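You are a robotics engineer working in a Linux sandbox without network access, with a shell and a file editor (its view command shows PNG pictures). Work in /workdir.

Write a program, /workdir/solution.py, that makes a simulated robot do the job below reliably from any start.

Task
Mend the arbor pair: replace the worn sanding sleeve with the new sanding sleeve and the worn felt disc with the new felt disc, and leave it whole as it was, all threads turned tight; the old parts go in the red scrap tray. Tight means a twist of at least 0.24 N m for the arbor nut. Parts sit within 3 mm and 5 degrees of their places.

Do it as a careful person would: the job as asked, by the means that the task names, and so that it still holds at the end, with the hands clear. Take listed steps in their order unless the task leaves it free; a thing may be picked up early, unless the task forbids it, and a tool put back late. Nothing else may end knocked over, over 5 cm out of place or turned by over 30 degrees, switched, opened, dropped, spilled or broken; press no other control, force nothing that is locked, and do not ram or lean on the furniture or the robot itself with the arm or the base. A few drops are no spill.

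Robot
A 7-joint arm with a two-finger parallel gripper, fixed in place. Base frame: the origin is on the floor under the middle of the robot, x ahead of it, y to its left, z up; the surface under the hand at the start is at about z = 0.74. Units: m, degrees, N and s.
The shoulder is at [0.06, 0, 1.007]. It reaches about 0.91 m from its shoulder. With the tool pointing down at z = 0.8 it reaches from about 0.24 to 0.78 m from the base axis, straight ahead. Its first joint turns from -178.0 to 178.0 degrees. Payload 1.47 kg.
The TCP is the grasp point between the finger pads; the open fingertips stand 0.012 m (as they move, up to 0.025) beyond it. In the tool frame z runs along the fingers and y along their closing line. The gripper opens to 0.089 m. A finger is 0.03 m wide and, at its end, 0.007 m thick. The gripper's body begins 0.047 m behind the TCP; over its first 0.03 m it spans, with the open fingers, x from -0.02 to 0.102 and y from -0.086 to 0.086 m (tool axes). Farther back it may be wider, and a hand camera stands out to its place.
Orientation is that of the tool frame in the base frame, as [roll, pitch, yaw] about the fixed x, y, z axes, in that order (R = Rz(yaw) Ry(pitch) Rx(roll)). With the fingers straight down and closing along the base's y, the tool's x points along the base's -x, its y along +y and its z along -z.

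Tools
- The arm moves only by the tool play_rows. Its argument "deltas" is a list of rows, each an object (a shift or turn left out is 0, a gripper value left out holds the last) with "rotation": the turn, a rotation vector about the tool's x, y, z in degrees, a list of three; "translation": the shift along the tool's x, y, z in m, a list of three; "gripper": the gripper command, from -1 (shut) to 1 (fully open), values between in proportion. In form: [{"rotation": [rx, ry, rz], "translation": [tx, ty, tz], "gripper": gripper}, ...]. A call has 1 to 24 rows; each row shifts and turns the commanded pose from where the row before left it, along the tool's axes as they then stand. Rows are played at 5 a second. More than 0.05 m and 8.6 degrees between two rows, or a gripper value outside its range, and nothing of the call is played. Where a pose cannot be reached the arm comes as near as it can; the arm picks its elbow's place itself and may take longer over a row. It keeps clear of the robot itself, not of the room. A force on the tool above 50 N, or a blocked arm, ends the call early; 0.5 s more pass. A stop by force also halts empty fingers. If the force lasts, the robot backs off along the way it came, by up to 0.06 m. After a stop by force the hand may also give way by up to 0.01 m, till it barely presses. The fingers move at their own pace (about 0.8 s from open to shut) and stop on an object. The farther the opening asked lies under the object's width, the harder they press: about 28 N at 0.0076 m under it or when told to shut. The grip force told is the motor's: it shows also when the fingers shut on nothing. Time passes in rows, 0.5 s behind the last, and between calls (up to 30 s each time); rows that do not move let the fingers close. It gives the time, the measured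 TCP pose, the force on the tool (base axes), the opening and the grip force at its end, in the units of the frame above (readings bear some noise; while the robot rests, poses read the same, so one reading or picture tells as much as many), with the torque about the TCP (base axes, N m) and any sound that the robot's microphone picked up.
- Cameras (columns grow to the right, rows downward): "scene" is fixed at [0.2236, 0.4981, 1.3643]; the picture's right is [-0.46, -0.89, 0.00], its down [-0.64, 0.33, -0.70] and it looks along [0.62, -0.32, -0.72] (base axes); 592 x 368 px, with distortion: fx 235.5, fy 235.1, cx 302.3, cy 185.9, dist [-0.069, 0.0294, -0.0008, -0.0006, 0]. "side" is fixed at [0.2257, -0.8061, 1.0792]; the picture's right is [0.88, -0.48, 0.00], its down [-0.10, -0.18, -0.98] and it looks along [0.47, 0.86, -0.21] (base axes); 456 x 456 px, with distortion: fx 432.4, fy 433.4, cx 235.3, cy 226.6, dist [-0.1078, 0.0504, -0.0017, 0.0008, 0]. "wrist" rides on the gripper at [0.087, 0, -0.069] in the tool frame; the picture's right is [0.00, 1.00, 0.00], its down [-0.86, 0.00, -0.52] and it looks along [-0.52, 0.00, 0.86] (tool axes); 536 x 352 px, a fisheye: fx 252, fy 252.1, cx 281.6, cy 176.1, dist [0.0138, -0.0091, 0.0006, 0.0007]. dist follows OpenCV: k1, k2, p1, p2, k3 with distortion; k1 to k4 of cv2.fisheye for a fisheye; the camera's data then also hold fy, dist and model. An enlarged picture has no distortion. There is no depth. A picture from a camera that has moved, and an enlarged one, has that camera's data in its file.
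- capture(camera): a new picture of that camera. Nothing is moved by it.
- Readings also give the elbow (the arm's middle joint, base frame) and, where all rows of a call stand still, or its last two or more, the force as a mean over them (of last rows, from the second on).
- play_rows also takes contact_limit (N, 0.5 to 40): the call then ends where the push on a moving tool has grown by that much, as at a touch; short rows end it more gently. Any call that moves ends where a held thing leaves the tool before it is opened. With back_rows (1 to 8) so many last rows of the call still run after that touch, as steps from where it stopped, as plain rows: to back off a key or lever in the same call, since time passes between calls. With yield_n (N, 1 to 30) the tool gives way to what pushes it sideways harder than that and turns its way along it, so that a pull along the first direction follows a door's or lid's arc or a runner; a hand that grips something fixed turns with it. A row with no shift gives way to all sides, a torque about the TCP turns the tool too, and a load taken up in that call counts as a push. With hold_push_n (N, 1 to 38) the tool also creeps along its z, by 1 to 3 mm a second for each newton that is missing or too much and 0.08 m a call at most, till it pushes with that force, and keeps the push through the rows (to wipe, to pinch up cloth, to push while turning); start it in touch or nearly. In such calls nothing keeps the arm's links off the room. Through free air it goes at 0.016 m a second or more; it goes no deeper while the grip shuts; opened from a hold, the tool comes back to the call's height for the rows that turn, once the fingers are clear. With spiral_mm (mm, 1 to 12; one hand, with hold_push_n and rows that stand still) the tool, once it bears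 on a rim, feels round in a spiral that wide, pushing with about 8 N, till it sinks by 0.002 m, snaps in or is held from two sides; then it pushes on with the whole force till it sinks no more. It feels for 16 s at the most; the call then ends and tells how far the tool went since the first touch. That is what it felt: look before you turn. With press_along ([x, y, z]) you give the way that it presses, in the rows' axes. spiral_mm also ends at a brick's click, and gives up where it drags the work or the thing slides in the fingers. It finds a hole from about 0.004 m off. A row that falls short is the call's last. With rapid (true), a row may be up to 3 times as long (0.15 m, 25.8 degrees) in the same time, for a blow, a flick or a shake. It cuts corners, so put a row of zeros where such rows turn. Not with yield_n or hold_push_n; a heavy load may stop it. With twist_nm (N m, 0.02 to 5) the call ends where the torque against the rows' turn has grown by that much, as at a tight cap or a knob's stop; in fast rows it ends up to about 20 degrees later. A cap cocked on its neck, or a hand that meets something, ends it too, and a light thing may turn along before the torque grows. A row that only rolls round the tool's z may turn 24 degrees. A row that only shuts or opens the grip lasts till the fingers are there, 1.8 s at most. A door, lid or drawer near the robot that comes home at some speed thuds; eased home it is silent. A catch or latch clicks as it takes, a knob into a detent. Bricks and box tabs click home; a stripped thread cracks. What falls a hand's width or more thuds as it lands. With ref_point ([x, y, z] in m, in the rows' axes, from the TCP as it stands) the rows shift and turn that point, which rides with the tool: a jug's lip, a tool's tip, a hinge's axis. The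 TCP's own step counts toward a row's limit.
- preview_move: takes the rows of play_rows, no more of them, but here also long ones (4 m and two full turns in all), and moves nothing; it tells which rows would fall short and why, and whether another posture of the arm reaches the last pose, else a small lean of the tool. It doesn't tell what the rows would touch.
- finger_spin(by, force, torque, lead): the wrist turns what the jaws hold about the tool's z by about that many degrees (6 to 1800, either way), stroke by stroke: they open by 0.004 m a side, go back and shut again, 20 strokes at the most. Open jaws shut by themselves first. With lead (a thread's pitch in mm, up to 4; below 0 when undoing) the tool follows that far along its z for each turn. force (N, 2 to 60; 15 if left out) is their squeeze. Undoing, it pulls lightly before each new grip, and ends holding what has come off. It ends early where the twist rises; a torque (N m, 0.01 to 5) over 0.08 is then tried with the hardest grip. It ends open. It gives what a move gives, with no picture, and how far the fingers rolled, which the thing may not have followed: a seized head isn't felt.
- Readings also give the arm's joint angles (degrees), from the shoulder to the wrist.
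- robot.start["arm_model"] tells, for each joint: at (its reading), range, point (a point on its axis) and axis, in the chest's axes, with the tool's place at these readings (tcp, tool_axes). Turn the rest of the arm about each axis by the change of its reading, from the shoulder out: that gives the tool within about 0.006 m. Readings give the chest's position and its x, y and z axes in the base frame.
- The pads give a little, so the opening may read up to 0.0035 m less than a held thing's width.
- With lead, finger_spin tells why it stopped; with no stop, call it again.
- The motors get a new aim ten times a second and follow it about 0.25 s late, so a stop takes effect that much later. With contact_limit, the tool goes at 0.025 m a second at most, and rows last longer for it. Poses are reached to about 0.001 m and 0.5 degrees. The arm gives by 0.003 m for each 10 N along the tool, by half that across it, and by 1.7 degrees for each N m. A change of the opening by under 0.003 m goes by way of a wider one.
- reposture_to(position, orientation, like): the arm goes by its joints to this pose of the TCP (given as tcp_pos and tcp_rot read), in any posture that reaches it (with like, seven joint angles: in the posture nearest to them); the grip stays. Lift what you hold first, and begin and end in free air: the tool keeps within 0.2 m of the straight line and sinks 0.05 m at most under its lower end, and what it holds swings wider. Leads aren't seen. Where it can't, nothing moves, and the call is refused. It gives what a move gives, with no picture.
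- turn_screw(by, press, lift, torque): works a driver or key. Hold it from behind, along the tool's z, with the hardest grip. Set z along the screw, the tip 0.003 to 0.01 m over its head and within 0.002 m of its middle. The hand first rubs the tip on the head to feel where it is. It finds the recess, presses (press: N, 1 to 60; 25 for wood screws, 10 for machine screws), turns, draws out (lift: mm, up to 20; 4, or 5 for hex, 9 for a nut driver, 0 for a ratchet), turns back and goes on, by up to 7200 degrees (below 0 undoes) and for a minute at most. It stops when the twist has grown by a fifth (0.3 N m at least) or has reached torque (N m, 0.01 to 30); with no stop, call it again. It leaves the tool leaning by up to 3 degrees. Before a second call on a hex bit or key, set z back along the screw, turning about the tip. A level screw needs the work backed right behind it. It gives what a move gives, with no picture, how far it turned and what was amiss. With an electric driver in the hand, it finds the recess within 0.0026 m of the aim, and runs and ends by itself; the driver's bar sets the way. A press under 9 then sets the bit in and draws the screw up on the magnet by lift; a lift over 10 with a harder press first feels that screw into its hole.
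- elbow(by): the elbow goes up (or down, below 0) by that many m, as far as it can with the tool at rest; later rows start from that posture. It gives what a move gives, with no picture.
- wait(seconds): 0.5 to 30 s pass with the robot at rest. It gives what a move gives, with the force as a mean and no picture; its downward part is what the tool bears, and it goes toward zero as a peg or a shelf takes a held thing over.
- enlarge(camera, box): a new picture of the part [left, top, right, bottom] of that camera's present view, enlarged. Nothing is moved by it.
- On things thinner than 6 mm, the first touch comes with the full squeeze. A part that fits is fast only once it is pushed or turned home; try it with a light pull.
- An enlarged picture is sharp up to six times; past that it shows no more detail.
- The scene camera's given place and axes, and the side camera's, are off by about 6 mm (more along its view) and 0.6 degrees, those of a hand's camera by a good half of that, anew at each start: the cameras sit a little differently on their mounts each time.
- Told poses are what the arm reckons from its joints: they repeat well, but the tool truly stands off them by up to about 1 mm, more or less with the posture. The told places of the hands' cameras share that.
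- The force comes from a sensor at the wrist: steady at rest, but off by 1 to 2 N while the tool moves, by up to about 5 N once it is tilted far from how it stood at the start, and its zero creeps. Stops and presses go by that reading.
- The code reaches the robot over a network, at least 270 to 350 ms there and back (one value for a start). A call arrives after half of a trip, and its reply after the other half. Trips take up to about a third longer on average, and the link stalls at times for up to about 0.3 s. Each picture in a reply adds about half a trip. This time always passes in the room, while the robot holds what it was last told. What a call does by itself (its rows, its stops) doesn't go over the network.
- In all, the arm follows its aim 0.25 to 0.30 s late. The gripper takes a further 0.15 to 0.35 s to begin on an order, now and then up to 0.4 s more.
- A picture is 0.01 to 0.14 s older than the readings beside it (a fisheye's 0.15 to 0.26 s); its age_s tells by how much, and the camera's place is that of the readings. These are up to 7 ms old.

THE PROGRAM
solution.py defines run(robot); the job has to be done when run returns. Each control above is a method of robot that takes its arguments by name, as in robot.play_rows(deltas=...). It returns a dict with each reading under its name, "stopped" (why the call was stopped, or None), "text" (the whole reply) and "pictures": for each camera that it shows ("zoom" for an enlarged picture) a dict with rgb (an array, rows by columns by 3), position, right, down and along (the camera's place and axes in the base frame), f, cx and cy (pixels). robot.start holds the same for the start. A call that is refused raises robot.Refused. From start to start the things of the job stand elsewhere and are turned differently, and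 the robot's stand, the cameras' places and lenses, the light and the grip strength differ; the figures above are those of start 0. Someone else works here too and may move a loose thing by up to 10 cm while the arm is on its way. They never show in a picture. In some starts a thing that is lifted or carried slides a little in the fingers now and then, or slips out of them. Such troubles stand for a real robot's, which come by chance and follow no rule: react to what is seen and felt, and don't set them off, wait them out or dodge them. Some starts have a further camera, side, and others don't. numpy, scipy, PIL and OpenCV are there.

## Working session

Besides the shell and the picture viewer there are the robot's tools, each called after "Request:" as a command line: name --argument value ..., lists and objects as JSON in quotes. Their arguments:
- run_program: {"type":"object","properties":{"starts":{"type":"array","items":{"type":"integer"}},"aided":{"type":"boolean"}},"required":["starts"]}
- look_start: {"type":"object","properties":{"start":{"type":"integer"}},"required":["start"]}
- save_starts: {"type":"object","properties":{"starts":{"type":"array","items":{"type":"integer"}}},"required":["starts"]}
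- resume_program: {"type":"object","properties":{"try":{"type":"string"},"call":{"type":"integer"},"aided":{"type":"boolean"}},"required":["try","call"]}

Start 0 reads:
time: 0.0
tcp_pos: [0.397, 0.0112, 1.0782]
tcp_rot: [-180.0, 0.0, 179.9]
wrist_force: [0.0, 0.0, 0.0]
torque: [0.0, 0.0, 0.0]
grip_width: 0.0887
finger_force: 0.1
joint angles: [76.5, -50.9, -46.3, 121.9, -34.4, 96.9, -141.6]
elbow: [0.0489, -0.2081, 1.2199]
chest position: [-0.0002, 0.0001, 1.0071]
chest axes: [[1.0, 0.0004, 0.0], [-0.0004, 1.0, 0.0], [0.0, 0.0, 1.0]]
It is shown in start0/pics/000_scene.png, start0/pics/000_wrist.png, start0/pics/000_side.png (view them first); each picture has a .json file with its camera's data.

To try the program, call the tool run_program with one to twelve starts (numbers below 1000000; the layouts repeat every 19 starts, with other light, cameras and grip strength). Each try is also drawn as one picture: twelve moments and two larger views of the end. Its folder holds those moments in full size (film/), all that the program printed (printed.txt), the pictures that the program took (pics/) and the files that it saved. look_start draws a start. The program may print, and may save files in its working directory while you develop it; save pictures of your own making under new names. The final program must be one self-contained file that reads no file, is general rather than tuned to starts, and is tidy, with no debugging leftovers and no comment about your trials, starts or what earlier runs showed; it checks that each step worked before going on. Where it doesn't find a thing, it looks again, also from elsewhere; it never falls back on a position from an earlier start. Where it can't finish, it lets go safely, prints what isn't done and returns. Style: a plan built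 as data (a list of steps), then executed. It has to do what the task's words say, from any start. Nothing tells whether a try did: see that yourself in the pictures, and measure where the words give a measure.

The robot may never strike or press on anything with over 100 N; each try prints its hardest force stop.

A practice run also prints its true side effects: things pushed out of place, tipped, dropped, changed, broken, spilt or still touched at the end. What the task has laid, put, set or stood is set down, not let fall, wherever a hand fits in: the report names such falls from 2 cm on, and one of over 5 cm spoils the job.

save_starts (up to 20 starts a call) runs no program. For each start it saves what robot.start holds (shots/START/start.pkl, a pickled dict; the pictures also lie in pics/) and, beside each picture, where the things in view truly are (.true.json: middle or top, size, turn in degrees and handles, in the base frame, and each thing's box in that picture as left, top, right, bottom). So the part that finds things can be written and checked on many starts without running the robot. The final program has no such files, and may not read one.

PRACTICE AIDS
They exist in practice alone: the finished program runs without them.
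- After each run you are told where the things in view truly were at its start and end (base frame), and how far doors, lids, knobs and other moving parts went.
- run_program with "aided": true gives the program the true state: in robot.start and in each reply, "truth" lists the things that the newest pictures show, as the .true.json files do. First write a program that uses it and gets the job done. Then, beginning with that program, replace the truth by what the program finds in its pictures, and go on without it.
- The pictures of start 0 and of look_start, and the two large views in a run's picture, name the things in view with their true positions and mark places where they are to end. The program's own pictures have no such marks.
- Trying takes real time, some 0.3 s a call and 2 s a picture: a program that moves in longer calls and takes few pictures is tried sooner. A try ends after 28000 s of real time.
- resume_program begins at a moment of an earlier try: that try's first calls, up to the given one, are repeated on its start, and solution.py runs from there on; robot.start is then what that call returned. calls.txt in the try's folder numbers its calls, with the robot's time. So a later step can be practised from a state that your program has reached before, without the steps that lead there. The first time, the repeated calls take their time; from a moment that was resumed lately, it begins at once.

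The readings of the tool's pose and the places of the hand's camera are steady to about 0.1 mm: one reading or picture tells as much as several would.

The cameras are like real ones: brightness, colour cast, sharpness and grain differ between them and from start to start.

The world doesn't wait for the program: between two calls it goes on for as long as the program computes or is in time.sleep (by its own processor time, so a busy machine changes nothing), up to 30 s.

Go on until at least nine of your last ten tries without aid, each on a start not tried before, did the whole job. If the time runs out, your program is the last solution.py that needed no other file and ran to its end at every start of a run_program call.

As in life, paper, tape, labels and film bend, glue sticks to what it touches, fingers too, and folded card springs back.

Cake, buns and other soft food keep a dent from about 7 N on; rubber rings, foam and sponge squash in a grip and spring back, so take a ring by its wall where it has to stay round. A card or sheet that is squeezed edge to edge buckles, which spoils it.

```bash
cd /workdir; ls -laR . | head -50; cat start0/pics/*.json; nproc; free -g; python3 -V
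```

```text
.:
total 16
drwxr-xr-x  4 agent agent 4096 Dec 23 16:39 .
drwxr-xr-x 22 root  root  4096 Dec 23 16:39 ..
drwxr-xr-x  2 agent agent 4096 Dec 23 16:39 pics
drwxr-xr-x  3 agent agent 4096 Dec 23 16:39 start0

./pics:
total 8
drwxr-xr-x 2 agent agent 4096 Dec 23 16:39 .
drwxr-xr-x 4 agent agent 4096 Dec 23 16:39 ..

./start0:
total 12
drwxr-xr-x 3 agent agent 4096 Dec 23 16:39 .
drwxr-xr-x 4 agent agent 4096 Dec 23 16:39 ..
drwxr-xr-x 2 agent agent 4096 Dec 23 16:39 pics

./start0/pics:
total 916
drwxr-xr-x 2 agent agent   4096 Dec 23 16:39 .
drwxr-xr-x 3 agent agent   4096 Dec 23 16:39 ..
-rw-r--r-- 1 agent agent    276 Jan  1  1970 000_scene.json
-rw-r--r-- 1 agent agent 335065 Jan  1  1970 000_scene.png
-rw-r--r-- 1 agent agent    277 Jan  1  1970 000_side.json
-rw-r--r-- 1 agent agent 323139 Jan  1  1970 000_side.png
-rw-r--r-- 1 agent agent    273 Jan  1  1970 000_wrist.json
-rw-r--r-- 1 agent agent 256673 Jan  1  1970 000_wrist.png
{"position": [0.2236, 0.4981, 1.3643], "right": [-0.4576, -0.8891, 0.0], "down": [-0.6366, 0.3277, -0.6981], "along": [0.6207, -0.3195, -0.716], "f": 235.5, "cx": 302.3, "cy": 185.9, "fy": 235.1, "dist": [-0.069, 0.0294, -0.0008, -0.0006, 0], "model": "radial", "age_s": 0.06}{"position": [0.2257, -0.8061, 1.0792], "right": [0.8778, -0.479, 0.0], "down": [-0.1003, -0.1838, -0.9778], "along": [0.4684, 0.8583, -0.2094], "f": 432.4, "cx": 235.3, "cy": 226.6, "fy": 433.4, "dist": [-0.1078, 0.0504, -0.0017, 0.0008, 0], "model": "radial", "age_s": 0.071}{"position": [0.3098, 0.0113, 1.1466], "right": [-0.0002, 1.0, -0.0015], "down": [0.8559, 0.0009, 0.5171], "along": [0.5171, -0.0012, -0.8559], "f": 252.0, "cx": 281.6, "cy": 176.1, "fy": 252.1, "dist": [0.0138, -0.0091, 0.0006, 0.0007], "model": "fisheye", "age_s": 0.185}2
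               total        used        free      shared  buff/cache   available
Mem:               3           0           3           0           0           3
Swap:              0           0           0
Python 3.13.15
```

View /workdir/start0/pics/000_scene.png

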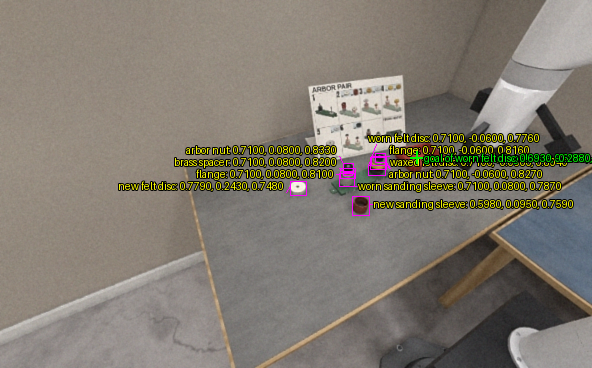

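View /workdir/start0/pics/000_wrist.png

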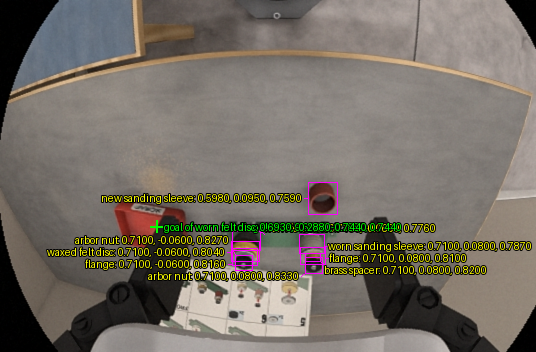

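View /workdir/start0/pics/000_side.png

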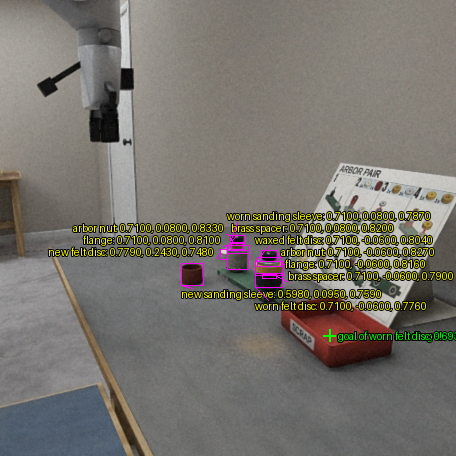

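Request:
save_starts --starts '[0,1,2,3,4,5,6,7,8,9,10,11,12,13,14,15,16,17,18]'

```text
shots/0: start.pkl, pics/000_scene.true.json, pics/000_wrist.true.json, pics/000_side.true.json
shots/1: start.pkl, pics/000_scene.true.json, pics/000_wrist.true.json, pics/000_side.true.json
shots/2: start.pkl, pics/000_scene.true.json, pics/000_wrist.true.json, pics/000_side.true.json
shots/3: start.pkl, pics/000_scene.true.json, pics/000_wrist.true.json, pics/000_side.true.json
shots/4: start.pkl, pics/000_scene.true.json, pics/000_wrist.true.json, pics/000_side.true.json
shots/5: start.pkl, pics/000_scene.true.json, pics/000_wrist.true.json, pics/000_side.true.json
shots/6: start.pkl, pics/000_scene.true.json, pics/000_wrist.true.json, pics/000_side.true.json
shots/7: start.pkl, pics/000_scene.true.json, pics/000_wrist.true.json, pics/000_side.true.json
shots/8: start.pkl, pics/000_scene.true.json, pics/000_wrist.true.json, pics/000_side.true.json
shots/9: start.pkl, pics/000_scene.true.json, pics/000_wrist.true.json, pics/000_side.true.json
shots/10: start.pkl, pics/000_scene.true.json, pics/000_wrist.true.json, pics/000_side.true.json
shots/11: start.pkl, pics/000_scene.true.json, pics/000_wrist.true.json, pics/000_side.true.json
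shots/12: start.pkl, pics/000_scene.true.json, pics/000_wrist.true.json, pics/000_side.true.json
shots/13: start.pkl, pics/000_scene.true.json, pics/000_wrist.true.json, pics/000_side.true.json
shots/14: start.pkl, pics/000_scene.true.json, pics/000_wrist.true.json, pics/000_side.true.json
shots/15: start.pkl, pics/000_scene.true.json, pics/000_wrist.true.json, pics/000_side.true.json
shots/16: start.pkl, pics/000_scene.true.json, pics/000_wrist.true.json, pics/000_side.true.json
shots/17: start.pkl, pics/000_scene.true.json, pics/000_wrist.true.json, pics/000_side.true.json
shots/18: start.pkl, pics/000_scene.true.json, pics/000_wrist.true.json, pics/000_side.true.json
```

```bash
cd /workdir; ls shots/0 shots/0/pics; cat shots/0/pics/000_scene.true.json; echo; python3 -c "
import pickle
d=pickle.load(open('shots/0/start.pkl','rb'))
for k,v in d.items():
    if k=='pictures':
        for c,p in v.items(): print(c,{a:(b if a!='rgb' else b.shape) for a,b in p.items()})
    else: print(k,repr(v))
"; pip list 2>/dev/null
```

```text
shots/0:
pics
start.pkl

shots/0/pics:
000_scene.json
000_scene.png
000_scene.true.json
000_side.json
000_side.png
000_side.true.json
000_wrist.json
000_wrist.png
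000_wrist.true.json
{"time_s": 0.0, "things": [{"name": "new sanding sleeve", "centre": [0.598, 0.095, 0.759], "size": [0.05, 0.05, 0.038], "yaw": -89.0, "tilt": 0, "foot_top_z": [0.74, 0.778], "box": [352, 196, 369, 215]}, {"name": "new felt disc", "centre": [0.779, 0.243, 0.748], "size": [0.058, 0.058, 0.016], "yaw": 67.0, "tilt": 0, "foot_top_z": [0.74, 0.756], "box": [290, 181, 306, 195]}, {"name": "waxed felt disc", "centre": [0.71, -0.06, 0.804], "size": [0.058, 0.058, 0.016], "yaw": -90.0, "tilt": 0, "foot_top_z": [0.796, 0.812], "box": [370, 157, 386, 169]}, {"name": "flange", "centre": [0.71, 0.08, 0.81], "size": [0.05, 0.05, 0.008], "yaw": -90.0, "tilt": 0, "foot_top_z": [0.806, 0.814], "box": [340, 168, 355, 178]}, {"name": "brass spacer", "centre": [0.71, 0.08, 0.82], "size": [0.03, 0.03, 0.012], "yaw": -90.0, "tilt": 0, "foot_top_z": [0.814, 0.826], "box": [343, 171, 352, 175]}, {"name": "flange", "centre": [0.71, -0.06, 0.816], "size": [0.05, 0.05, 0.008], "yaw": -90.0, "tilt": 0, "foot_top_z": [0.812, 0.82], "box": [371, 156, 385, 165]}, {"name": "brass spacer", "centre": [0.71, -0.06, 0.79], "size": [0.03, 0.03, 0.012], "yaw": -90.0, "tilt": 0, "foot_top_z": [0.784, 0.796]}, {"name": "arbor nut", "centre": [0.71, 0.08, 0.833], "size": [0.034, 0.034, 0.015], "yaw": -90.0, "tilt": 0, "foot_top_z": [0.826, 0.841], "box": [343, 163, 353, 172]}, {"name": "arbor nut", "centre": [0.71, -0.06, 0.827], "size": [0.034, 0.034, 0.015], "yaw": -90.0, "tilt": 0, "foot_top_z": [0.82, 0.835], "box": [375, 153, 385, 162]}, {"name": "worn sanding sleeve", "centre": [0.71, 0.08, 0.787], "size": [0.05, 0.05, 0.038], "yaw": -90.0, "tilt": 0, "foot_top_z": [0.768, 0.806], "box": [339, 173, 354, 186]}, {"name": "worn felt disc", "centre": [0.71, -0.06, 0.776], "size": [0.058, 0.058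, 0.016], "yaw": -90.0, "tilt": 0, "foot_top_z": [0.768, 0.784], "box": [368, 165, 385, 175]}, {"name": "arbor scrap", "top": [0.693, -0.288, 0.744], "size": [0.164, 0.114], "yaw": -98.0}]}
stopped None
text 'time: 0.0\ntcp_pos: [0.397, 0.0112, 1.0782]\ntcp_rot: [-180.0, 0.0, 179.9]\nwrist_force: [0.0, 0.0, 0.0]\ntorque: [0.0, 0.0, 0.0]\ngrip_width: 0.0887\nfinger_force: 0.1\njoint angles: [76.5, -50.9, -46.3, 121.9, -34.4, 96.9, -141.6]\nelbow: [0.0489, -0.2081, 1.2199]\nchest position: [-0.0002, 0.0001, 1.0071]\nchest axes: [[1.0, 0.0004, 0.0], [-0.0004, 1.0, 0.0], [0.0, 0.0, 1.0]]'
time 0.0
tcp_pos [0.397, 0.0112, 1.0782]
tcp_rot [-180.0, 0.0, 179.9]
wrist_force [0.0, 0.0, 0.0]
torque [0.0, 0.0, 0.0]
grip_width 0.0887
finger_force 0.1
joint angles [76.5, -50.9, -46.3, 121.9, -34.4, 96.9, -141.6]
elbow [0.0489, -0.2081, 1.2199]
chest position [-0.0002, 0.0001, 1.0071]
chest axes [[1.0, 0.0004, 0.0], [-0.0004, 1.0, 0.0], [0.0, 0.0, 1.0]]
scene {'position': array([0.2236, 0.4981, 1.3643]), 'right': array([-0.4576, -0.8891,  0.    ]), 'down': array([-0.6366,  0.3277, -0.6981]), 'along': array([ 0.6207, -0.3195, -0.716 ]), 'f': 235.5, 'cx': 302.3, 'cy': 185.9, 'fy': 235.1, 'dist': array([-0.069 ,  0.0294, -0.0008, -0.0006,  0.    ]), 'model': 'radial', 'age_s': 0.06, 'rgb': (368, 592, 3)}
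wrist {'position': array([0.3098, 0.0113, 1.1466]), 'right': array([-2.0e-04,  1.0e+00, -1.5e-03]), 'down': array([0.8559, 0.0009, 0.5171]), 'along': array([ 0.5171, -0.0012, -0.8559]), 'f': 252.0, 'cx': 281.6, 'cy': 176.1, 'fy': 252.1, 'dist': array([ 0.0138, -0.0091,  0.0006,  0.0007]), 'model': 'fisheye', 'age_s': 0.185, 'rgb': (352, 536, 3)}
side {'position': array([ 0.2257, -0.8061,  1.0792]), 'right': array([ 0.8778, -0.479 ,  0.    ]), 'down': array([-0.1003, -0.1838, -0.9778]), 'along': array([ 0.4684,  0.8583, -0.2094]), 'f': 432.4, 'cx': 235.3, 'cy': 226.6, 'fy': 433.4, 'dist': array([-0.1078,  0.0504, -0.0017,  0.0008,  0.    ]), 'model': 'radial', 'age_s': 0.071, 'rgb': (456, 456, 3)}
arm_model {'at': [76.54, -50.86, -46.33, 121.91, -34.44, 96.94, -141.59], 'range': [[-175.0, 175.0], [-116.0, 118.0], [-175.0, 175.0], [-3.0, 181.0], [-175.0, 175.0], [-95.0, 178.0], [-175.0, 175.0]], 'point': [[0.06, 0.0, 0.0], [0.06, 0.0, 0.0], [0.0071, -0.221, 0.1849], [0.0494, -0.2076, 0.2131], [0.3372, -0.0359, 0.318], [0.3372, -0.0359, 0.318], [0.3968, 0.0112, 0.221]], 'axis': [[0.0, 0.0, 1.0], [-0.9725, 0.2328, 0.0], [-0.1805, -0.7543, 0.6312], [-0.5653, 0.6047, 0.561], [0.7787, 0.6156, 0.1211], [-0.6201, 0.7845, -0.0003], [0.0004, -0.0001, -1.0]], 'slides': [False, False, False, False, False, False, False], 'tcp': [0.3969, 0.0112, 0.0712], 'tool_axes': [[-1.0, 0.0014, -0.0004], [0.0014, 1.0, -0.0001], [0.0004, -0.0001, -1.0]]}
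```

```bash
cd /workdir; python3 -c "
import pickle,json,glob
for s in range(19):
    d=pickle.load(open(f'shots/{s}/start.pkl','rb'))
    print('==',s,d['tcp_pos'],d['tcp_rot'],d['joint angles'],d['chest position'],list(d['pictures']))
    th={}
    for c in d['pictures']:
        for t in json.load(open(f'shots/{s}/pics/000_{c}.true.json'))['things']:
            th[(t['name'],tuple(t.get('centre',t.get('top'))))]=t
    for k in sorted(th,key=lambda k:(round(k[1][1],2),k[1][2])):
        t=th[k]; print('   ',k,t['size'],t['yaw'],t.get('foot_top_z'))
"
```

```text
== 0 [0.397, 0.0112, 1.0782] [-180.0, 0.0, 179.9] [76.5, -50.9, -46.3, 121.9, -34.4, 96.9, -141.6] [-0.0002, 0.0001, 1.0071] ['scene', 'wrist', 'side']
    ('arbor scrap', (0.693, -0.288, 0.744)) [0.164, 0.114] -98.0 None
    ('worn felt disc', (0.71, -0.06, 0.776)) [0.058, 0.058, 0.016] -90.0 [0.768, 0.784]
    ('brass spacer', (0.71, -0.06, 0.79)) [0.03, 0.03, 0.012] -90.0 [0.784, 0.796]
    ('waxed felt disc', (0.71, -0.06, 0.804)) [0.058, 0.058, 0.016] -90.0 [0.796, 0.812]
    ('flange', (0.71, -0.06, 0.816)) [0.05, 0.05, 0.008] -90.0 [0.812, 0.82]
    ('arbor nut', (0.71, -0.06, 0.827)) [0.034, 0.034, 0.015] -90.0 [0.82, 0.835]
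    ('worn sanding sleeve', (0.71, 0.08, 0.787)) [0.05, 0.05, 0.038] -90.0 [0.768, 0.806]
    ('flange', (0.71, 0.08, 0.81)) [0.05, 0.05, 0.008] -90.0 [0.806, 0.814]
    ('brass spacer', (0.71, 0.08, 0.82)) [0.03, 0.03, 0.012] -90.0 [0.814, 0.826]
    ('arbor nut', (0.71, 0.08, 0.833)) [0.034, 0.034, 0.015] -90.0 [0.826, 0.841]
    ('new sanding sleeve', (0.598, 0.095, 0.759)) [0.05, 0.05, 0.038] -89.0 [0.74, 0.778]
    ('new felt disc', (0.779, 0.243, 0.748)) [0.058, 0.058, 0.016] 67.0 [0.74, 0.756]
== 1 [0.3645, 0.1423, 1.0453] [-180.0, 0.0, -180.0] [67.4, -34.4, -32.3, 129.7, -17.8, 80.9, -137.1] [-0.0, -0.0, 1.0071] ['scene', 'wrist', 'side']
    ('arbor scrap', (0.468, -0.33, 0.744)) [0.164, 0.114] -67.0 None
    ('worn felt disc', (0.56, -0.16, 0.776)) [0.058, 0.058, 0.016] -90.0 [0.768, 0.784]
    ('brass spacer', (0.56, -0.16, 0.79)) [0.03, 0.03, 0.012] -90.0 [0.784, 0.796]
    ('waxed felt disc', (0.56, -0.16, 0.804)) [0.058, 0.058, 0.016] -90.0 [0.796, 0.812]
    ('flange', (0.56, -0.16, 0.816)) [0.05, 0.05, 0.008] -90.0 [0.812, 0.82]
    ('arbor nut', (0.56, -0.16, 0.827)) [0.034, 0.034, 0.015] -90.0 [0.82, 0.835]
    ('worn sanding sleeve', (0.56, -0.02, 0.787)) [0.05, 0.05, 0.038] -90.0 [0.768, 0.806]
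    ('flange', (0.56, -0.02, 0.81)) [0.05, 0.05, 0.008] -90.0 [0.806, 0.814]
    ('brass spacer', (0.56, -0.02, 0.82)) [0.03, 0.03, 0.012] -90.0 [0.814, 0.826]
    ('arbor nut', (0.56, -0.02, 0.833)) [0.034, 0.034, 0.015] -90.0 [0.826, 0.841]
    ('new felt disc', (0.63, 0.085, 0.748)) [0.058, 0.058, 0.016] 84.0 [0.74, 0.756]
    ('new sanding sleeve', (0.408, 0.263, 0.759)) [0.05, 0.05, 0.038] -8.0 [0.74, 0.778]
== 2 [0.3594, -0.1462, 1.0887] [180.0, 0.0, 180.0] [-96.1, -47.5, 43.9, 121.0, 31.0, 96.1, 120.6] [0.0, -0.0001, 1.0069] ['scene', 'wrist', 'side']
    ('arbor scrap', (0.638, -0.267, 0.744)) [0.164, 0.114] -115.0 None
    ('worn felt disc', (0.71, -0.11, 0.776)) [0.058, 0.058, 0.016] -90.0 [0.768, 0.784]
    ('brass spacer', (0.71, -0.11, 0.79)) [0.03, 0.03, 0.012] -90.0 [0.784, 0.796]
    ('waxed felt disc', (0.71, -0.11, 0.804)) [0.058, 0.058, 0.016] -90.0 [0.796, 0.812]
    ('flange', (0.71, -0.11, 0.816)) [0.05, 0.05, 0.008] -90.0 [0.812, 0.82]
    ('arbor nut', (0.71, -0.11, 0.827)) [0.034, 0.034, 0.015] -90.0 [0.82, 0.835]
    ('worn sanding sleeve', (0.71, 0.03, 0.787)) [0.05, 0.05, 0.038] -90.0 [0.768, 0.806]
    ('flange', (0.71, 0.03, 0.81)) [0.05, 0.05, 0.008] -90.0 [0.806, 0.814]
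    ('brass spacer', (0.71, 0.03, 0.82)) [0.03, 0.03, 0.012] -90.0 [0.814, 0.826]
    ('arbor nut', (0.71, 0.03, 0.833)) [0.034, 0.034, 0.015] -90.0 [0.826, 0.841]
    ('new felt disc', (0.519, 0.036, 0.748)) [0.058, 0.058, 0.016] -5.0 [0.74, 0.756]
    ('new sanding sleeve', (0.759, 0.349, 0.759)) [0.05, 0.05, 0.038] 169.0 [0.74, 0.778]
== 3 [-0.0142, -0.515, 1.0917] [-179.9, 0.0, -180.0] [-97.7, 8.7, -0.6, 85.9, 0.1, 85.3, 81.7] [-0.0, -0.0, 1.0071] ['scene', 'wrist', 'side']
    ('arbor scrap', (0.339, -0.669, 0.744)) [0.164, 0.114] -118.0 None
    ('worn felt disc', (0.424, -0.509, 0.776)) [0.058, 0.058, 0.016] -135.0 [0.768, 0.784]
    ('waxed felt disc', (0.424, -0.509, 0.804)) [0.058, 0.058, 0.016] -135.0 [0.796, 0.812]
    ('flange', (0.424, -0.509, 0.816)) [0.05, 0.05, 0.008] -135.0 [0.812, 0.82]
    ('arbor nut', (0.424, -0.509, 0.827)) [0.034, 0.034, 0.015] -135.0 [0.82, 0.835]
    ('new felt disc', (0.649, -0.44, 0.748)) [0.058, 0.058, 0.016] -102.0 [0.74, 0.756]
    ('worn sanding sleeve', (0.523, -0.41, 0.787)) [0.05, 0.05, 0.038] -135.0 [0.768, 0.806]
    ('flange', (0.523, -0.41, 0.81)) [0.05, 0.05, 0.008] -135.0 [0.806, 0.814]
    ('brass spacer', (0.523, -0.41, 0.82)) [0.03, 0.03, 0.012] -135.0 [0.814, 0.826]
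    ('arbor nut', (0.523, -0.41, 0.833)) [0.034, 0.034, 0.015] -135.0 [0.826, 0.841]
    ('new sanding sleeve', (0.474, -0.252, 0.759)) [0.05, 0.05, 0.038] 148.0 [0.74, 0.778]
== 4 [0.1235, -0.3962, 1.0317] [-179.9, 0.0, 179.9] [-80.3, -15.1, -0.5, 121.9, -0.1, 73.1, 99.3] [0.0001, -0.0, 1.007] ['scene', 'wrist', 'side']
    ('arbor scrap', (0.275, -0.669, 0.744)) [0.164, 0.114] -119.0 None
    ('red scrap tray', (0.275, -0.669, 0.76)) [0.17, 0.12, 0.04] -119.0 [0.74, 0.78]
    ('worn felt disc', (0.389, -0.545, 0.776)) [0.058, 0.058, 0.016] -135.0 [0.768, 0.784]
    ('waxed felt disc', (0.389, -0.545, 0.804)) [0.058, 0.058, 0.016] -135.0 [0.796, 0.812]
    ('flange', (0.389, -0.545, 0.816)) [0.05, 0.05, 0.008] -135.0 [0.812, 0.82]
    ('arbor nut', (0.389, -0.545, 0.827)) [0.034, 0.034, 0.015] -135.0 [0.82, 0.835]
    ('new felt disc', (0.587, -0.475, 0.748)) [0.058, 0.058, 0.016] 9.0 [0.74, 0.756]
    ('worn sanding sleeve', (0.488, -0.446, 0.787)) [0.05, 0.05, 0.038] -135.0 [0.768, 0.806]
    ('flange', (0.488, -0.446, 0.81)) [0.05, 0.05, 0.008] -135.0 [0.806, 0.814]
    ('brass spacer', (0.488, -0.446, 0.82)) [0.03, 0.03, 0.012] -135.0 [0.814, 0.826]
    ('arbor nut', (0.488, -0.446, 0.833)) [0.034, 0.034, 0.015] -135.0 [0.826, 0.841]
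    ('new sanding sleeve', (0.686, -0.426, 0.759)) [0.05, 0.05, 0.038] 177.0 [0.74, 0.778]
== 5 [0.375, -0.1983, 1.0943] [179.9, -0.1, 179.9] [-37.7, -20.3, 4.4, 116.3, 1.6, 84.1, 146.3] [0.0, 0.0, 1.007] ['scene', 'wrist', 'side']
    ('arbor scrap', (0.463, -0.25, 0.744)) [0.164, 0.114] -82.0 None
    ('red scrap tray', (0.463, -0.25, 0.76)) [0.17, 0.12, 0.04] -82.0 [0.74, 0.78]
    ('worn felt disc', (0.56, -0.06, 0.776)) [0.058, 0.058, 0.016] -90.0 [0.768, 0.784]
    ('brass spacer', (0.56, -0.06, 0.79)) [0.03, 0.03, 0.012] -90.0 [0.784, 0.796]
    ('waxed felt disc', (0.56, -0.06, 0.804)) [0.058, 0.058, 0.016] -90.0 [0.796, 0.812]
    ('flange', (0.56, -0.06, 0.816)) [0.05, 0.05, 0.008] -90.0 [0.812, 0.82]
    ('arbor nut', (0.56, -0.06, 0.827)) [0.034, 0.034, 0.015] -90.0 [0.82, 0.835]
    ('new sanding sleeve', (0.447, 0.009, 0.759)) [0.05, 0.05, 0.038] -62.0 [0.74, 0.778]
    ('worn sanding sleeve', (0.56, 0.08, 0.787)) [0.05, 0.05, 0.038] -90.0 [0.768, 0.806]
    ('flange', (0.56, 0.08, 0.81)) [0.05, 0.05, 0.008] -90.0 [0.806, 0.814]
    ('brass spacer', (0.56, 0.08, 0.82)) [0.03, 0.03, 0.012] -90.0 [0.814, 0.826]
    ('arbor nut', (0.56, 0.08, 0.833)) [0.034, 0.034, 0.015] -90.0 [0.826, 0.841]
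    ('new felt disc', (0.525, 0.282, 0.748)) [0.058, 0.058, 0.016] -93.0 [0.74, 0.756]
== 6 [0.4026, -0.2287, 1.0555] [-179.9, 0.0, -179.9] [-40.8, -13.2, 6.3, 116.2, 1.4, 76.9, 144.8] [-0.0001, 0.0001, 1.007] ['scene', 'wrist', 'side']
    ('arbor scrap', (0.516, -0.251, 0.744)) [0.164, 0.114] -89.0 None
    ('red scrap tray', (0.516, -0.251, 0.76)) [0.17, 0.12, 0.04] -89.0 [0.74, 0.78]
    ('worn felt disc', (0.56, -0.06, 0.776)) [0.058, 0.058, 0.016] -90.0 [0.768, 0.784]
    ('brass spacer', (0.56, -0.06, 0.79)) [0.03, 0.03, 0.012] -90.0 [0.784, 0.796]
    ('waxed felt disc', (0.56, -0.06, 0.804)) [0.058, 0.058, 0.016] -90.0 [0.796, 0.812]
    ('flange', (0.56, -0.06, 0.816)) [0.05, 0.05, 0.008] -90.0 [0.812, 0.82]
    ('arbor nut', (0.56, -0.06, 0.827)) [0.034, 0.034, 0.015] -90.0 [0.82, 0.835]
    ('worn sanding sleeve', (0.56, 0.08, 0.787)) [0.05, 0.05, 0.038] -90.0 [0.768, 0.806]
    ('flange', (0.56, 0.08, 0.81)) [0.05, 0.05, 0.008] -90.0 [0.806, 0.814]
    ('brass spacer', (0.56, 0.08, 0.82)) [0.03, 0.03, 0.012] -90.0 [0.814, 0.826]
    ('arbor nut', (0.56, 0.08, 0.833)) [0.034, 0.034, 0.015] -90.0 [0.826, 0.841]
    ('new sanding sleeve', (0.602, 0.21, 0.759)) [0.05, 0.05, 0.038] 13.0 [0.74, 0.778]
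    ('new felt disc', (0.743, 0.37, 0.748)) [0.058, 0.058, 0.016] -65.0 [0.74, 0.756]
== 7 [-0.0205, -0.4015, 1.114] [180.0, 0.0, -180.0] [-101.3, -12.6, 0.0, 106.1, 0.0, 86.6, 78.7] [0.0002, 0.0, 1.0068] ['scene', 'wrist', 'side']
    ('arbor scrap', (0.203, -0.68, 0.744)) [0.164, 0.114] -127.0 None
    ('worn felt disc', (0.353, -0.58, 0.776)) [0.058, 0.058, 0.016] -135.0 [0.768, 0.784]
    ('brass spacer', (0.353, -0.58, 0.79)) [0.03, 0.03, 0.012] -135.0 [0.784, 0.796]
    ('waxed felt disc', (0.353, -0.58, 0.804)) [0.058, 0.058, 0.016] -135.0 [0.796, 0.812]
    ('flange', (0.353, -0.58, 0.816)) [0.05, 0.05, 0.008] -135.0 [0.812, 0.82]
    ('arbor nut', (0.353, -0.58, 0.827)) [0.034, 0.034, 0.015] -135.0 [0.82, 0.835]
    ('worn sanding sleeve', (0.452, -0.481, 0.787)) [0.05, 0.05, 0.038] -135.0 [0.768, 0.806]
    ('flange', (0.452, -0.481, 0.81)) [0.05, 0.05, 0.008] -135.0 [0.806, 0.814]
    ('brass spacer', (0.452, -0.481, 0.82)) [0.03, 0.03, 0.012] -135.0 [0.814, 0.826]
    ('arbor nut', (0.452, -0.481, 0.833)) [0.034, 0.034, 0.015] -135.0 [0.826, 0.841]
    ('new felt disc', (0.362, -0.46, 0.748)) [0.058, 0.058, 0.016] 47.0 [0.74, 0.756]
    ('new sanding sleeve', (0.571, -0.432, 0.759)) [0.05, 0.05, 0.038] -81.0 [0.74, 0.778]
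== 8 [0.3865, 0.0621, 1.058] [-180.0, 0.0, -179.8] [77.8, -47.7, -44.8, 126.6, -31.4, 91.2, -136.7] [-0.0001, -0.0, 1.007] ['scene', 'wrist', 'side']
    ('arbor scrap', (0.623, -0.21, 0.744)) [0.164, 0.114] -120.0 None
    ('worn felt disc', (0.56, -0.06, 0.776)) [0.058, 0.058, 0.016] -90.0 [0.768, 0.784]
    ('brass spacer', (0.56, -0.06, 0.79)) [0.03, 0.03, 0.012] -90.0 [0.784, 0.796]
    ('waxed felt disc', (0.56, -0.06, 0.804)) [0.058, 0.058, 0.016] -90.0 [0.796, 0.812]
    ('flange', (0.56, -0.06, 0.816)) [0.05, 0.05, 0.008] -90.0 [0.812, 0.82]
    ('arbor nut', (0.56, -0.06, 0.827)) [0.034, 0.034, 0.015] -90.0 [0.82, 0.835]
    ('worn sanding sleeve', (0.56, 0.08, 0.787)) [0.05, 0.05, 0.038] -90.0 [0.768, 0.806]
    ('flange', (0.56, 0.08, 0.81)) [0.05, 0.05, 0.008] -90.0 [0.806, 0.814]
    ('brass spacer', (0.56, 0.08, 0.82)) [0.03, 0.03, 0.012] -90.0 [0.814, 0.826]
    ('arbor nut', (0.56, 0.08, 0.833)) [0.034, 0.034, 0.015] -90.0 [0.826, 0.841]
    ('new felt disc', (0.607, 0.2, 0.748)) [0.058, 0.058, 0.016] 24.0 [0.74, 0.756]
    ('new sanding sleeve', (0.587, 0.33, 0.759)) [0.05, 0.05, 0.038] -112.0 [0.74, 0.778]
== 9 [0.399, -0.2345, 1.0577] [180.0, 0.0, -179.9] [-40.1, -13.1, 4.7, 115.7, 1.1, 77.3, 144.3] [0.0001, -0.0001, 1.007] ['scene', 'wrist', 'side']
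    ('arbor scrap', (0.614, -0.225, 0.744)) [0.164, 0.114] -83.0 None
    ('red scrap tray', (0.614, -0.225, 0.76)) [0.17, 0.12, 0.04] -83.0 [0.74, 0.78]
    ('worn felt disc', (0.56, -0.06, 0.776)) [0.058, 0.058, 0.016] -90.0 [0.768, 0.784]
    ('brass spacer', (0.56, -0.06, 0.79)) [0.03, 0.03, 0.012] -90.0 [0.784, 0.796]
    ('waxed felt disc', (0.56, -0.06, 0.804)) [0.058, 0.058, 0.016] -90.0 [0.796, 0.812]
    ('flange', (0.56, -0.06, 0.816)) [0.05, 0.05, 0.008] -90.0 [0.812, 0.82]
    ('arbor nut', (0.56, -0.06, 0.827)) [0.034, 0.034, 0.015] -90.0 [0.82, 0.835]
    ('new felt disc', (0.447, 0.052, 0.748)) [0.058, 0.058, 0.016] -75.0 [0.74, 0.756]
    ('worn sanding sleeve', (0.56, 0.08, 0.787)) [0.05, 0.05, 0.038] -90.0 [0.768, 0.806]
    ('flange', (0.56, 0.08, 0.81)) [0.05, 0.05, 0.008] -90.0 [0.806, 0.814]
    ('brass spacer', (0.56, 0.08, 0.82)) [0.03, 0.03, 0.012] -90.0 [0.814, 0.826]
    ('arbor nut', (0.56, 0.08, 0.833)) [0.034, 0.034, 0.015] -90.0 [0.826, 0.841]
    ('new sanding sleeve', (0.568, 0.247, 0.759)) [0.05, 0.05, 0.038] 141.0 [0.74, 0.778]
== 10 [0.1966, -0.3001, 1.0673] [180.0, 0.0, -180.0] [-63.1, -29.1, -1.9, 127.6, -1.0, 81.4, 115.4] [0.0, -0.0, 1.007] ['scene', 'wrist', 'side']
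    ('arbor scrap', (0.21, -0.555, 0.744)) [0.164, 0.114] -109.0 None
    ('red scrap tray', (0.21, -0.555, 0.76)) [0.17, 0.12, 0.04] -109.0 [0.74, 0.78]
    ('worn felt disc', (0.389, -0.474, 0.776)) [0.058, 0.058, 0.016] -135.0 [0.768, 0.784]
    ('brass spacer', (0.389, -0.474, 0.79)) [0.03, 0.03, 0.012] -135.0 [0.784, 0.796]
    ('waxed felt disc', (0.389, -0.474, 0.804)) [0.058, 0.058, 0.016] -135.0 [0.796, 0.812]
    ('flange', (0.389, -0.474, 0.816)) [0.05, 0.05, 0.008] -135.0 [0.812, 0.82]
    ('arbor nut', (0.389, -0.474, 0.827)) [0.034, 0.034, 0.015] -135.0 [0.82, 0.835]
    ('worn sanding sleeve', (0.488, -0.375, 0.787)) [0.05, 0.05, 0.038] -135.0 [0.768, 0.806]
    ('flange', (0.488, -0.375, 0.81)) [0.05, 0.05, 0.008] -135.0 [0.806, 0.814]
    ('brass spacer', (0.488, -0.375, 0.82)) [0.03, 0.03, 0.012] -135.0 [0.814, 0.826]
    ('arbor nut', (0.488, -0.375, 0.833)) [0.034, 0.034, 0.015] -135.0 [0.826, 0.841]
    ('new sanding sleeve', (0.59, -0.303, 0.759)) [0.05, 0.05, 0.038] 171.0 [0.74, 0.778]
    ('new felt disc', (0.574, -0.178, 0.748)) [0.058, 0.058, 0.016] -100.0 [0.74, 0.756]
== 11 [0.3437, -0.2595, 1.1301] [179.9, 0.1, 180.0] [-30.6, -17.2, -9.6, 107.4, -2.7, 89.6, 140.2] [-0.0001, 0.0001, 1.007] ['scene', 'wrist', 'side']
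    ('arbor scrap', (0.251, -0.66, 0.744)) [0.164, 0.114] -132.0 None
    ('worn felt disc', (0.389, -0.474, 0.776)) [0.058, 0.058, 0.016] -135.0 [0.768, 0.784]
    ('waxed felt disc', (0.389, -0.474, 0.804)) [0.058, 0.058, 0.016] -135.0 [0.796, 0.812]
    ('flange', (0.389, -0.474, 0.816)) [0.05, 0.05, 0.008] -135.0 [0.812, 0.82]
    ('arbor nut', (0.389, -0.474, 0.827)) [0.034, 0.034, 0.015] -135.0 [0.82, 0.835]
    ('worn sanding sleeve', (0.488, -0.375, 0.787)) [0.05, 0.05, 0.038] -135.0 [0.768, 0.806]
    ('flange', (0.488, -0.375, 0.81)) [0.05, 0.05, 0.008] -135.0 [0.806, 0.814]
    ('brass spacer', (0.488, -0.375, 0.82)) [0.03, 0.03, 0.012] -135.0 [0.814, 0.826]
    ('arbor nut', (0.488, -0.375, 0.833)) [0.034, 0.034, 0.015] -135.0 [0.826, 0.841]
    ('new sanding sleeve', (0.338, -0.357, 0.759)) [0.05, 0.05, 0.038] 50.0 [0.74, 0.778]
    ('new felt disc', (0.586, -0.294, 0.748)) [0.058, 0.058, 0.016] 25.0 [0.74, 0.756]
== 12 [0.4366, -0.016, 1.0984] [-179.9, 0.0, 180.0] [-84.1, -45.3, 52.5, 112.2, 34.7, 97.8, 143.8] [0.0001, 0.0001, 1.0071] ['scene', 'wrist', 'side']
    ('arbor scrap', (0.456, -0.483, 0.744)) [0.164, 0.114] -68.0 None
    ('worn felt disc', (0.56, -0.31, 0.776)) [0.058, 0.058, 0.016] -90.0 [0.768, 0.784]
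    ('waxed felt disc', (0.56, -0.31, 0.804)) [0.058, 0.058, 0.016] -90.0 [0.796, 0.812]
    ('flange', (0.56, -0.31, 0.816)) [0.05, 0.05, 0.008] -90.0 [0.812, 0.82]
    ('arbor nut', (0.56, -0.31, 0.827)) [0.034, 0.034, 0.015] -90.0 [0.82, 0.835]
    ('worn sanding sleeve', (0.56, -0.17, 0.787)) [0.05, 0.05, 0.038] -90.0 [0.768, 0.806]
    ('flange', (0.56, -0.17, 0.81)) [0.05, 0.05, 0.008] -90.0 [0.806, 0.814]
    ('brass spacer', (0.56, -0.17, 0.82)) [0.03, 0.03, 0.012] -90.0 [0.814, 0.826]
    ('arbor nut', (0.56, -0.17, 0.833)) [0.034, 0.034, 0.015] -90.0 [0.826, 0.841]
    ('new felt disc', (0.566, -0.018, 0.748)) [0.058, 0.058, 0.016] -109.0 [0.74, 0.756]
    ('new sanding sleeve', (0.747, 0.009, 0.759)) [0.05, 0.05, 0.038] -153.0 [0.74, 0.778]
== 13 [0.3153, -0.3064, 1.0844] [-180.0, 0.0, 180.0] [-48.8, -15.4, -1.2, 113.7, -0.3, 81.7, 130.1] [-0.0001, 0.0, 1.0069] ['scene', 'wrist', 'side']
    ('arbor scrap', (0.482, -0.238, 0.744)) [0.164, 0.114] -114.0 None
    ('red scrap tray', (0.482, -0.238, 0.76)) [0.17, 0.12, 0.04] -114.0 [0.74, 0.78]
    ('worn felt disc', (0.56, -0.06, 0.776)) [0.058, 0.058, 0.016] -90.0 [0.768, 0.784]
    ('brass spacer', (0.56, -0.06, 0.79)) [0.03, 0.03, 0.012] -90.0 [0.784, 0.796]
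    ('waxed felt disc', (0.56, -0.06, 0.804)) [0.058, 0.058, 0.016] -90.0 [0.796, 0.812]
    ('flange', (0.56, -0.06, 0.816)) [0.05, 0.05, 0.008] -90.0 [0.812, 0.82]
    ('arbor nut', (0.56, -0.06, 0.827)) [0.034, 0.034, 0.015] -90.0 [0.82, 0.835]
    ('worn sanding sleeve', (0.56, 0.08, 0.787)) [0.05, 0.05, 0.038] -90.0 [0.768, 0.806]
    ('flange', (0.56, 0.08, 0.81)) [0.05, 0.05, 0.008] -90.0 [0.806, 0.814]
    ('brass spacer', (0.56, 0.08, 0.82)) [0.03, 0.03, 0.012] -90.0 [0.814, 0.826]
    ('arbor nut', (0.56, 0.08, 0.833)) [0.034, 0.034, 0.015] -90.0 [0.826, 0.841]
    ('new sanding sleeve', (0.409, 0.253, 0.759)) [0.05, 0.05, 0.038] 36.0 [0.74, 0.778]
    ('new felt disc', (0.468, 0.351, 0.748)) [0.058, 0.058, 0.016] 71.0 [0.74, 0.756]
== 14 [0.3894, 0.0398, 1.0797] [180.0, 0.0, -179.9] [75.6, -47.7, -43.9, 122.9, -30.9, 94.6, -140.1] [-0.0001, -0.0, 1.007] ['scene', 'wrist', 'side']
    ('arbor scrap', (0.47, -0.476, 0.744)) [0.164, 0.114] -110.0 None
    ('worn felt disc', (0.56, -0.31, 0.776)) [0.058, 0.058, 0.016] -90.0 [0.768, 0.784]
    ('brass spacer', (0.56, -0.31, 0.79)) [0.03, 0.03, 0.012] -90.0 [0.784, 0.796]
    ('waxed felt disc', (0.56, -0.31, 0.804)) [0.058, 0.058, 0.016] -90.0 [0.796, 0.812]
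    ('flange', (0.56, -0.31, 0.816)) [0.05, 0.05, 0.008] -90.0 [0.812, 0.82]
    ('arbor nut', (0.56, -0.31, 0.827)) [0.034, 0.034, 0.015] -90.0 [0.82, 0.835]
    ('worn sanding sleeve', (0.56, -0.17, 0.787)) [0.05, 0.05, 0.038] -90.0 [0.768, 0.806]
    ('flange', (0.56, -0.17, 0.81)) [0.05, 0.05, 0.008] -90.0 [0.806, 0.814]
    ('brass spacer', (0.56, -0.17, 0.82)) [0.03, 0.03, 0.012] -90.0 [0.814, 0.826]
    ('arbor nut', (0.56, -0.17, 0.833)) [0.034, 0.034, 0.015] -90.0 [0.826, 0.841]
    ('new sanding sleeve', (0.734, 0.057, 0.759)) [0.05, 0.05, 0.038] -169.0 [0.74, 0.778]
    ('new felt disc', (0.383, 0.156, 0.748)) [0.058, 0.058, 0.016] -77.0 [0.74, 0.756]
== 15 [0.4771, -0.0956, 1.0623] [179.9, -0.1, 179.7] [-46.8, -11.7, 30.4, 111.9, 6.1, 78.4, 162.2] [0.0001, 0.0001, 1.0071] ['scene', 'wrist', 'side']
    ('arbor scrap', (0.224, -0.709, 0.744)) [0.164, 0.114] -104.0 None
    ('worn felt disc', (0.424, -0.58, 0.776)) [0.058, 0.058, 0.016] -135.0 [0.768, 0.784]
    ('waxed felt disc', (0.424, -0.58, 0.804)) [0.058, 0.058, 0.016] -135.0 [0.796, 0.812]
    ('flange', (0.424, -0.58, 0.816)) [0.05, 0.05, 0.008] -135.0 [0.812, 0.82]
    ('arbor nut', (0.424, -0.58, 0.827)) [0.034, 0.034, 0.015] -135.0 [0.82, 0.835]
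    ('worn sanding sleeve', (0.523, -0.481, 0.787)) [0.05, 0.05, 0.038] -135.0 [0.768, 0.806]
    ('flange', (0.523, -0.481, 0.81)) [0.05, 0.05, 0.008] -135.0 [0.806, 0.814]
    ('brass spacer', (0.523, -0.481, 0.82)) [0.03, 0.03, 0.012] -135.0 [0.814, 0.826]
    ('arbor nut', (0.523, -0.481, 0.833)) [0.034, 0.034, 0.015] -135.0 [0.826, 0.841]
    ('new sanding sleeve', (0.728, -0.388, 0.759)) [0.05, 0.05, 0.038] -171.0 [0.74, 0.778]
    ('new felt disc', (0.528, -0.31, 0.748)) [0.058, 0.058, 0.016] -40.0 [0.74, 0.756]
== 16 [0.3744, 0.1149, 1.0836] [179.8, -0.1, -179.9] [69.3, -36.4, -34.8, 123.1, -19.6, 88.1, -139.3] [0.0, 0.0001, 1.0069] ['scene', 'wrist', 'side']
    ('arbor scrap', (0.622, -0.266, 0.744)) [0.164, 0.114] -102.0 None
    ('worn felt disc', (0.56, -0.06, 0.776)) [0.058, 0.058, 0.016] -90.0 [0.768, 0.784]
    ('brass spacer', (0.56, -0.06, 0.79)) [0.03, 0.03, 0.012] -90.0 [0.784, 0.796]
    ('waxed felt disc', (0.56, -0.06, 0.804)) [0.058, 0.058, 0.016] -90.0 [0.796, 0.812]
    ('flange', (0.56, -0.06, 0.816)) [0.05, 0.05, 0.008] -90.0 [0.812, 0.82]
    ('arbor nut', (0.56, -0.06, 0.827)) [0.034, 0.034, 0.015] -90.0 [0.82, 0.835]
    ('worn sanding sleeve', (0.56, 0.08, 0.787)) [0.05, 0.05, 0.038] -90.0 [0.768, 0.806]
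    ('flange', (0.56, 0.08, 0.81)) [0.05, 0.05, 0.008] -90.0 [0.806, 0.814]
    ('brass spacer', (0.56, 0.08, 0.82)) [0.03, 0.03, 0.012] -90.0 [0.814, 0.826]
    ('arbor nut', (0.56, 0.08, 0.833)) [0.034, 0.034, 0.015] -90.0 [0.826, 0.841]
    ('new sanding sleeve', (0.602, 0.246, 0.759)) [0.05, 0.05, 0.038] 17.0 [0.74, 0.778]
    ('new felt disc', (0.522, 0.344, 0.748)) [0.058, 0.058, 0.016] 94.0 [0.74, 0.756]
== 17 [0.3697, -0.2784, 1.0942] [180.0, 0.0, 179.9] [-34.6, -12.0, -6.4, 108.6, -1.3, 83.3, 139.3] [-0.0, 0.0001, 1.007] ['scene', 'wrist', 'side']
    ('arbor scrap', (0.24, -0.729, 0.744)) [0.164, 0.114] -134.0 None
    ('worn felt disc', (0.389, -0.545, 0.776)) [0.058, 0.058, 0.016] -135.0 [0.768, 0.784]
    ('brass spacer', (0.389, -0.545, 0.79)) [0.03, 0.03, 0.012] -135.0 [0.784, 0.796]
    ('waxed felt disc', (0.389, -0.545, 0.804)) [0.058, 0.058, 0.016] -135.0 [0.796, 0.812]
    ('flange', (0.389, -0.545, 0.816)) [0.05, 0.05, 0.008] -135.0 [0.812, 0.82]
    ('arbor nut', (0.389, -0.545, 0.827)) [0.034, 0.034, 0.015] -135.0 [0.82, 0.835]
    ('new sanding sleeve', (0.564, -0.543, 0.759)) [0.05, 0.05, 0.038] 110.0 [0.74, 0.778]
    ('worn sanding sleeve', (0.488, -0.446, 0.787)) [0.05, 0.05, 0.038] -135.0 [0.768, 0.806]
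    ('flange', (0.488, -0.446, 0.81)) [0.05, 0.05, 0.008] -135.0 [0.806, 0.814]
    ('brass spacer', (0.488, -0.446, 0.82)) [0.03, 0.03, 0.012] -135.0 [0.814, 0.826]
    ('arbor nut', (0.488, -0.446, 0.833)) [0.034, 0.034, 0.015] -135.0 [0.826, 0.841]
    ('new felt disc', (0.686, -0.294, 0.748)) [0.058, 0.058, 0.016] -77.0 [0.74, 0.756]
== 18 [0.2327, -0.4161, 1.1281] [-180.0, 0.0, -179.9] [-66.3, -4.2, -1.1, 95.2, -0.1, 89.0, 112.6] [-0.0001, 0.0, 1.0071] ['scene', 'wrist', 'side']
    ('arbor scrap', (0.312, -0.626, 0.744)) [0.164, 0.114] -139.0 None
    ('red scrap tray', (0.312, -0.626, 0.76)) [0.17, 0.12, 0.04] -139.0 [0.74, 0.78]
    ('new felt disc', (0.525, -0.535, 0.748)) [0.058, 0.058, 0.016] -63.0 [0.74, 0.756]
    ('worn felt disc', (0.424, -0.509, 0.776)) [0.058, 0.058, 0.016] -135.0 [0.768, 0.784]
    ('brass spacer', (0.424, -0.509, 0.79)) [0.03, 0.03, 0.012] -135.0 [0.784, 0.796]
    ('waxed felt disc', (0.424, -0.509, 0.804)) [0.058, 0.058, 0.016] -135.0 [0.796, 0.812]
    ('flange', (0.424, -0.509, 0.816)) [0.05, 0.05, 0.008] -135.0 [0.812, 0.82]
    ('arbor nut', (0.424, -0.509, 0.827)) [0.034, 0.034, 0.015] -135.0 [0.82, 0.835]
    ('new sanding sleeve', (0.324, -0.409, 0.759)) [0.05, 0.05, 0.038] -89.0 [0.74, 0.778]
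    ('worn sanding sleeve', (0.523, -0.41, 0.787)) [0.05, 0.05, 0.038] -135.0 [0.768, 0.806]
    ('flange', (0.523, -0.41, 0.81)) [0.05, 0.05, 0.008] -135.0 [0.806, 0.814]
    ('brass spacer', (0.523, -0.41, 0.82)) [0.03, 0.03, 0.012] -135.0 [0.814, 0.826]
    ('arbor nut', (0.523, -0.41, 0.833)) [0.034, 0.034, 0.015] -135.0 [0.826, 0.841]
```

```bash
cd /workdir; mkdir -p dev; python3 -c "
import cv2,numpy as np
for cam in ['scene','wrist']:
    ims=[cv2.imread(f'shots/{s}/pics/000_{cam}.png') for s in range(19)]
    print([i.shape for i in ims])
    ims=[cv2.resize(i,(592,368)) for i in ims]
    for k,i in enumerate(ims): cv2.putText(i,str(k),(5,25),0,1,(0,255,255),2)
    ims+= [np.zeros_like(ims[0])]*5
    for j in range(2):
        sub=ims[j*12:(j+1)*12]
        cv2.imwrite(f'dev/all_{cam}{j}.png',np.vstack([np.hstack(sub[r*3:r*3+3]) for r in range(4)]))
"; python3 -c "import scipy,numpy,cv2,PIL;print(scipy.__version__,numpy.__version__,cv2.__version__)"; python3 -c "import matplotlib"
```

```text
[(368, 592, 3), (368, 592, 3), (368, 592, 3), (368, 592, 3), (368, 592, 3), (368, 592, 3), (368, 592, 3), (368, 592, 3), (368, 592, 3), (368, 592, 3), (368, 592, 3), (368, 592, 3), (368, 592, 3), (368, 592, 3), (368, 592, 3), (368, 592, 3), (368, 592, 3), (368, 592, 3), (368, 592, 3)]
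[(352, 536, 3), (352, 536, 3), (352, 536, 3), (352, 536, 3), (352, 536, 3), (352, 536, 3), (352, 536, 3), (352, 536, 3), (352, 536, 3), (352, 536, 3), (352, 536, 3), (352, 536, 3), (352, 536, 3), (352, 536, 3), (352, 536, 3), (352, 536, 3), (352, 536, 3), (352, 536, 3), (352, 536, 3)]
1.16.1 2.3.5 4.12.0Traceback (most recent call last):
  File "<string>", line 1, in <module>
    import matplotlib
ModuleNotFoundError: No module named 'matplotlib'
```

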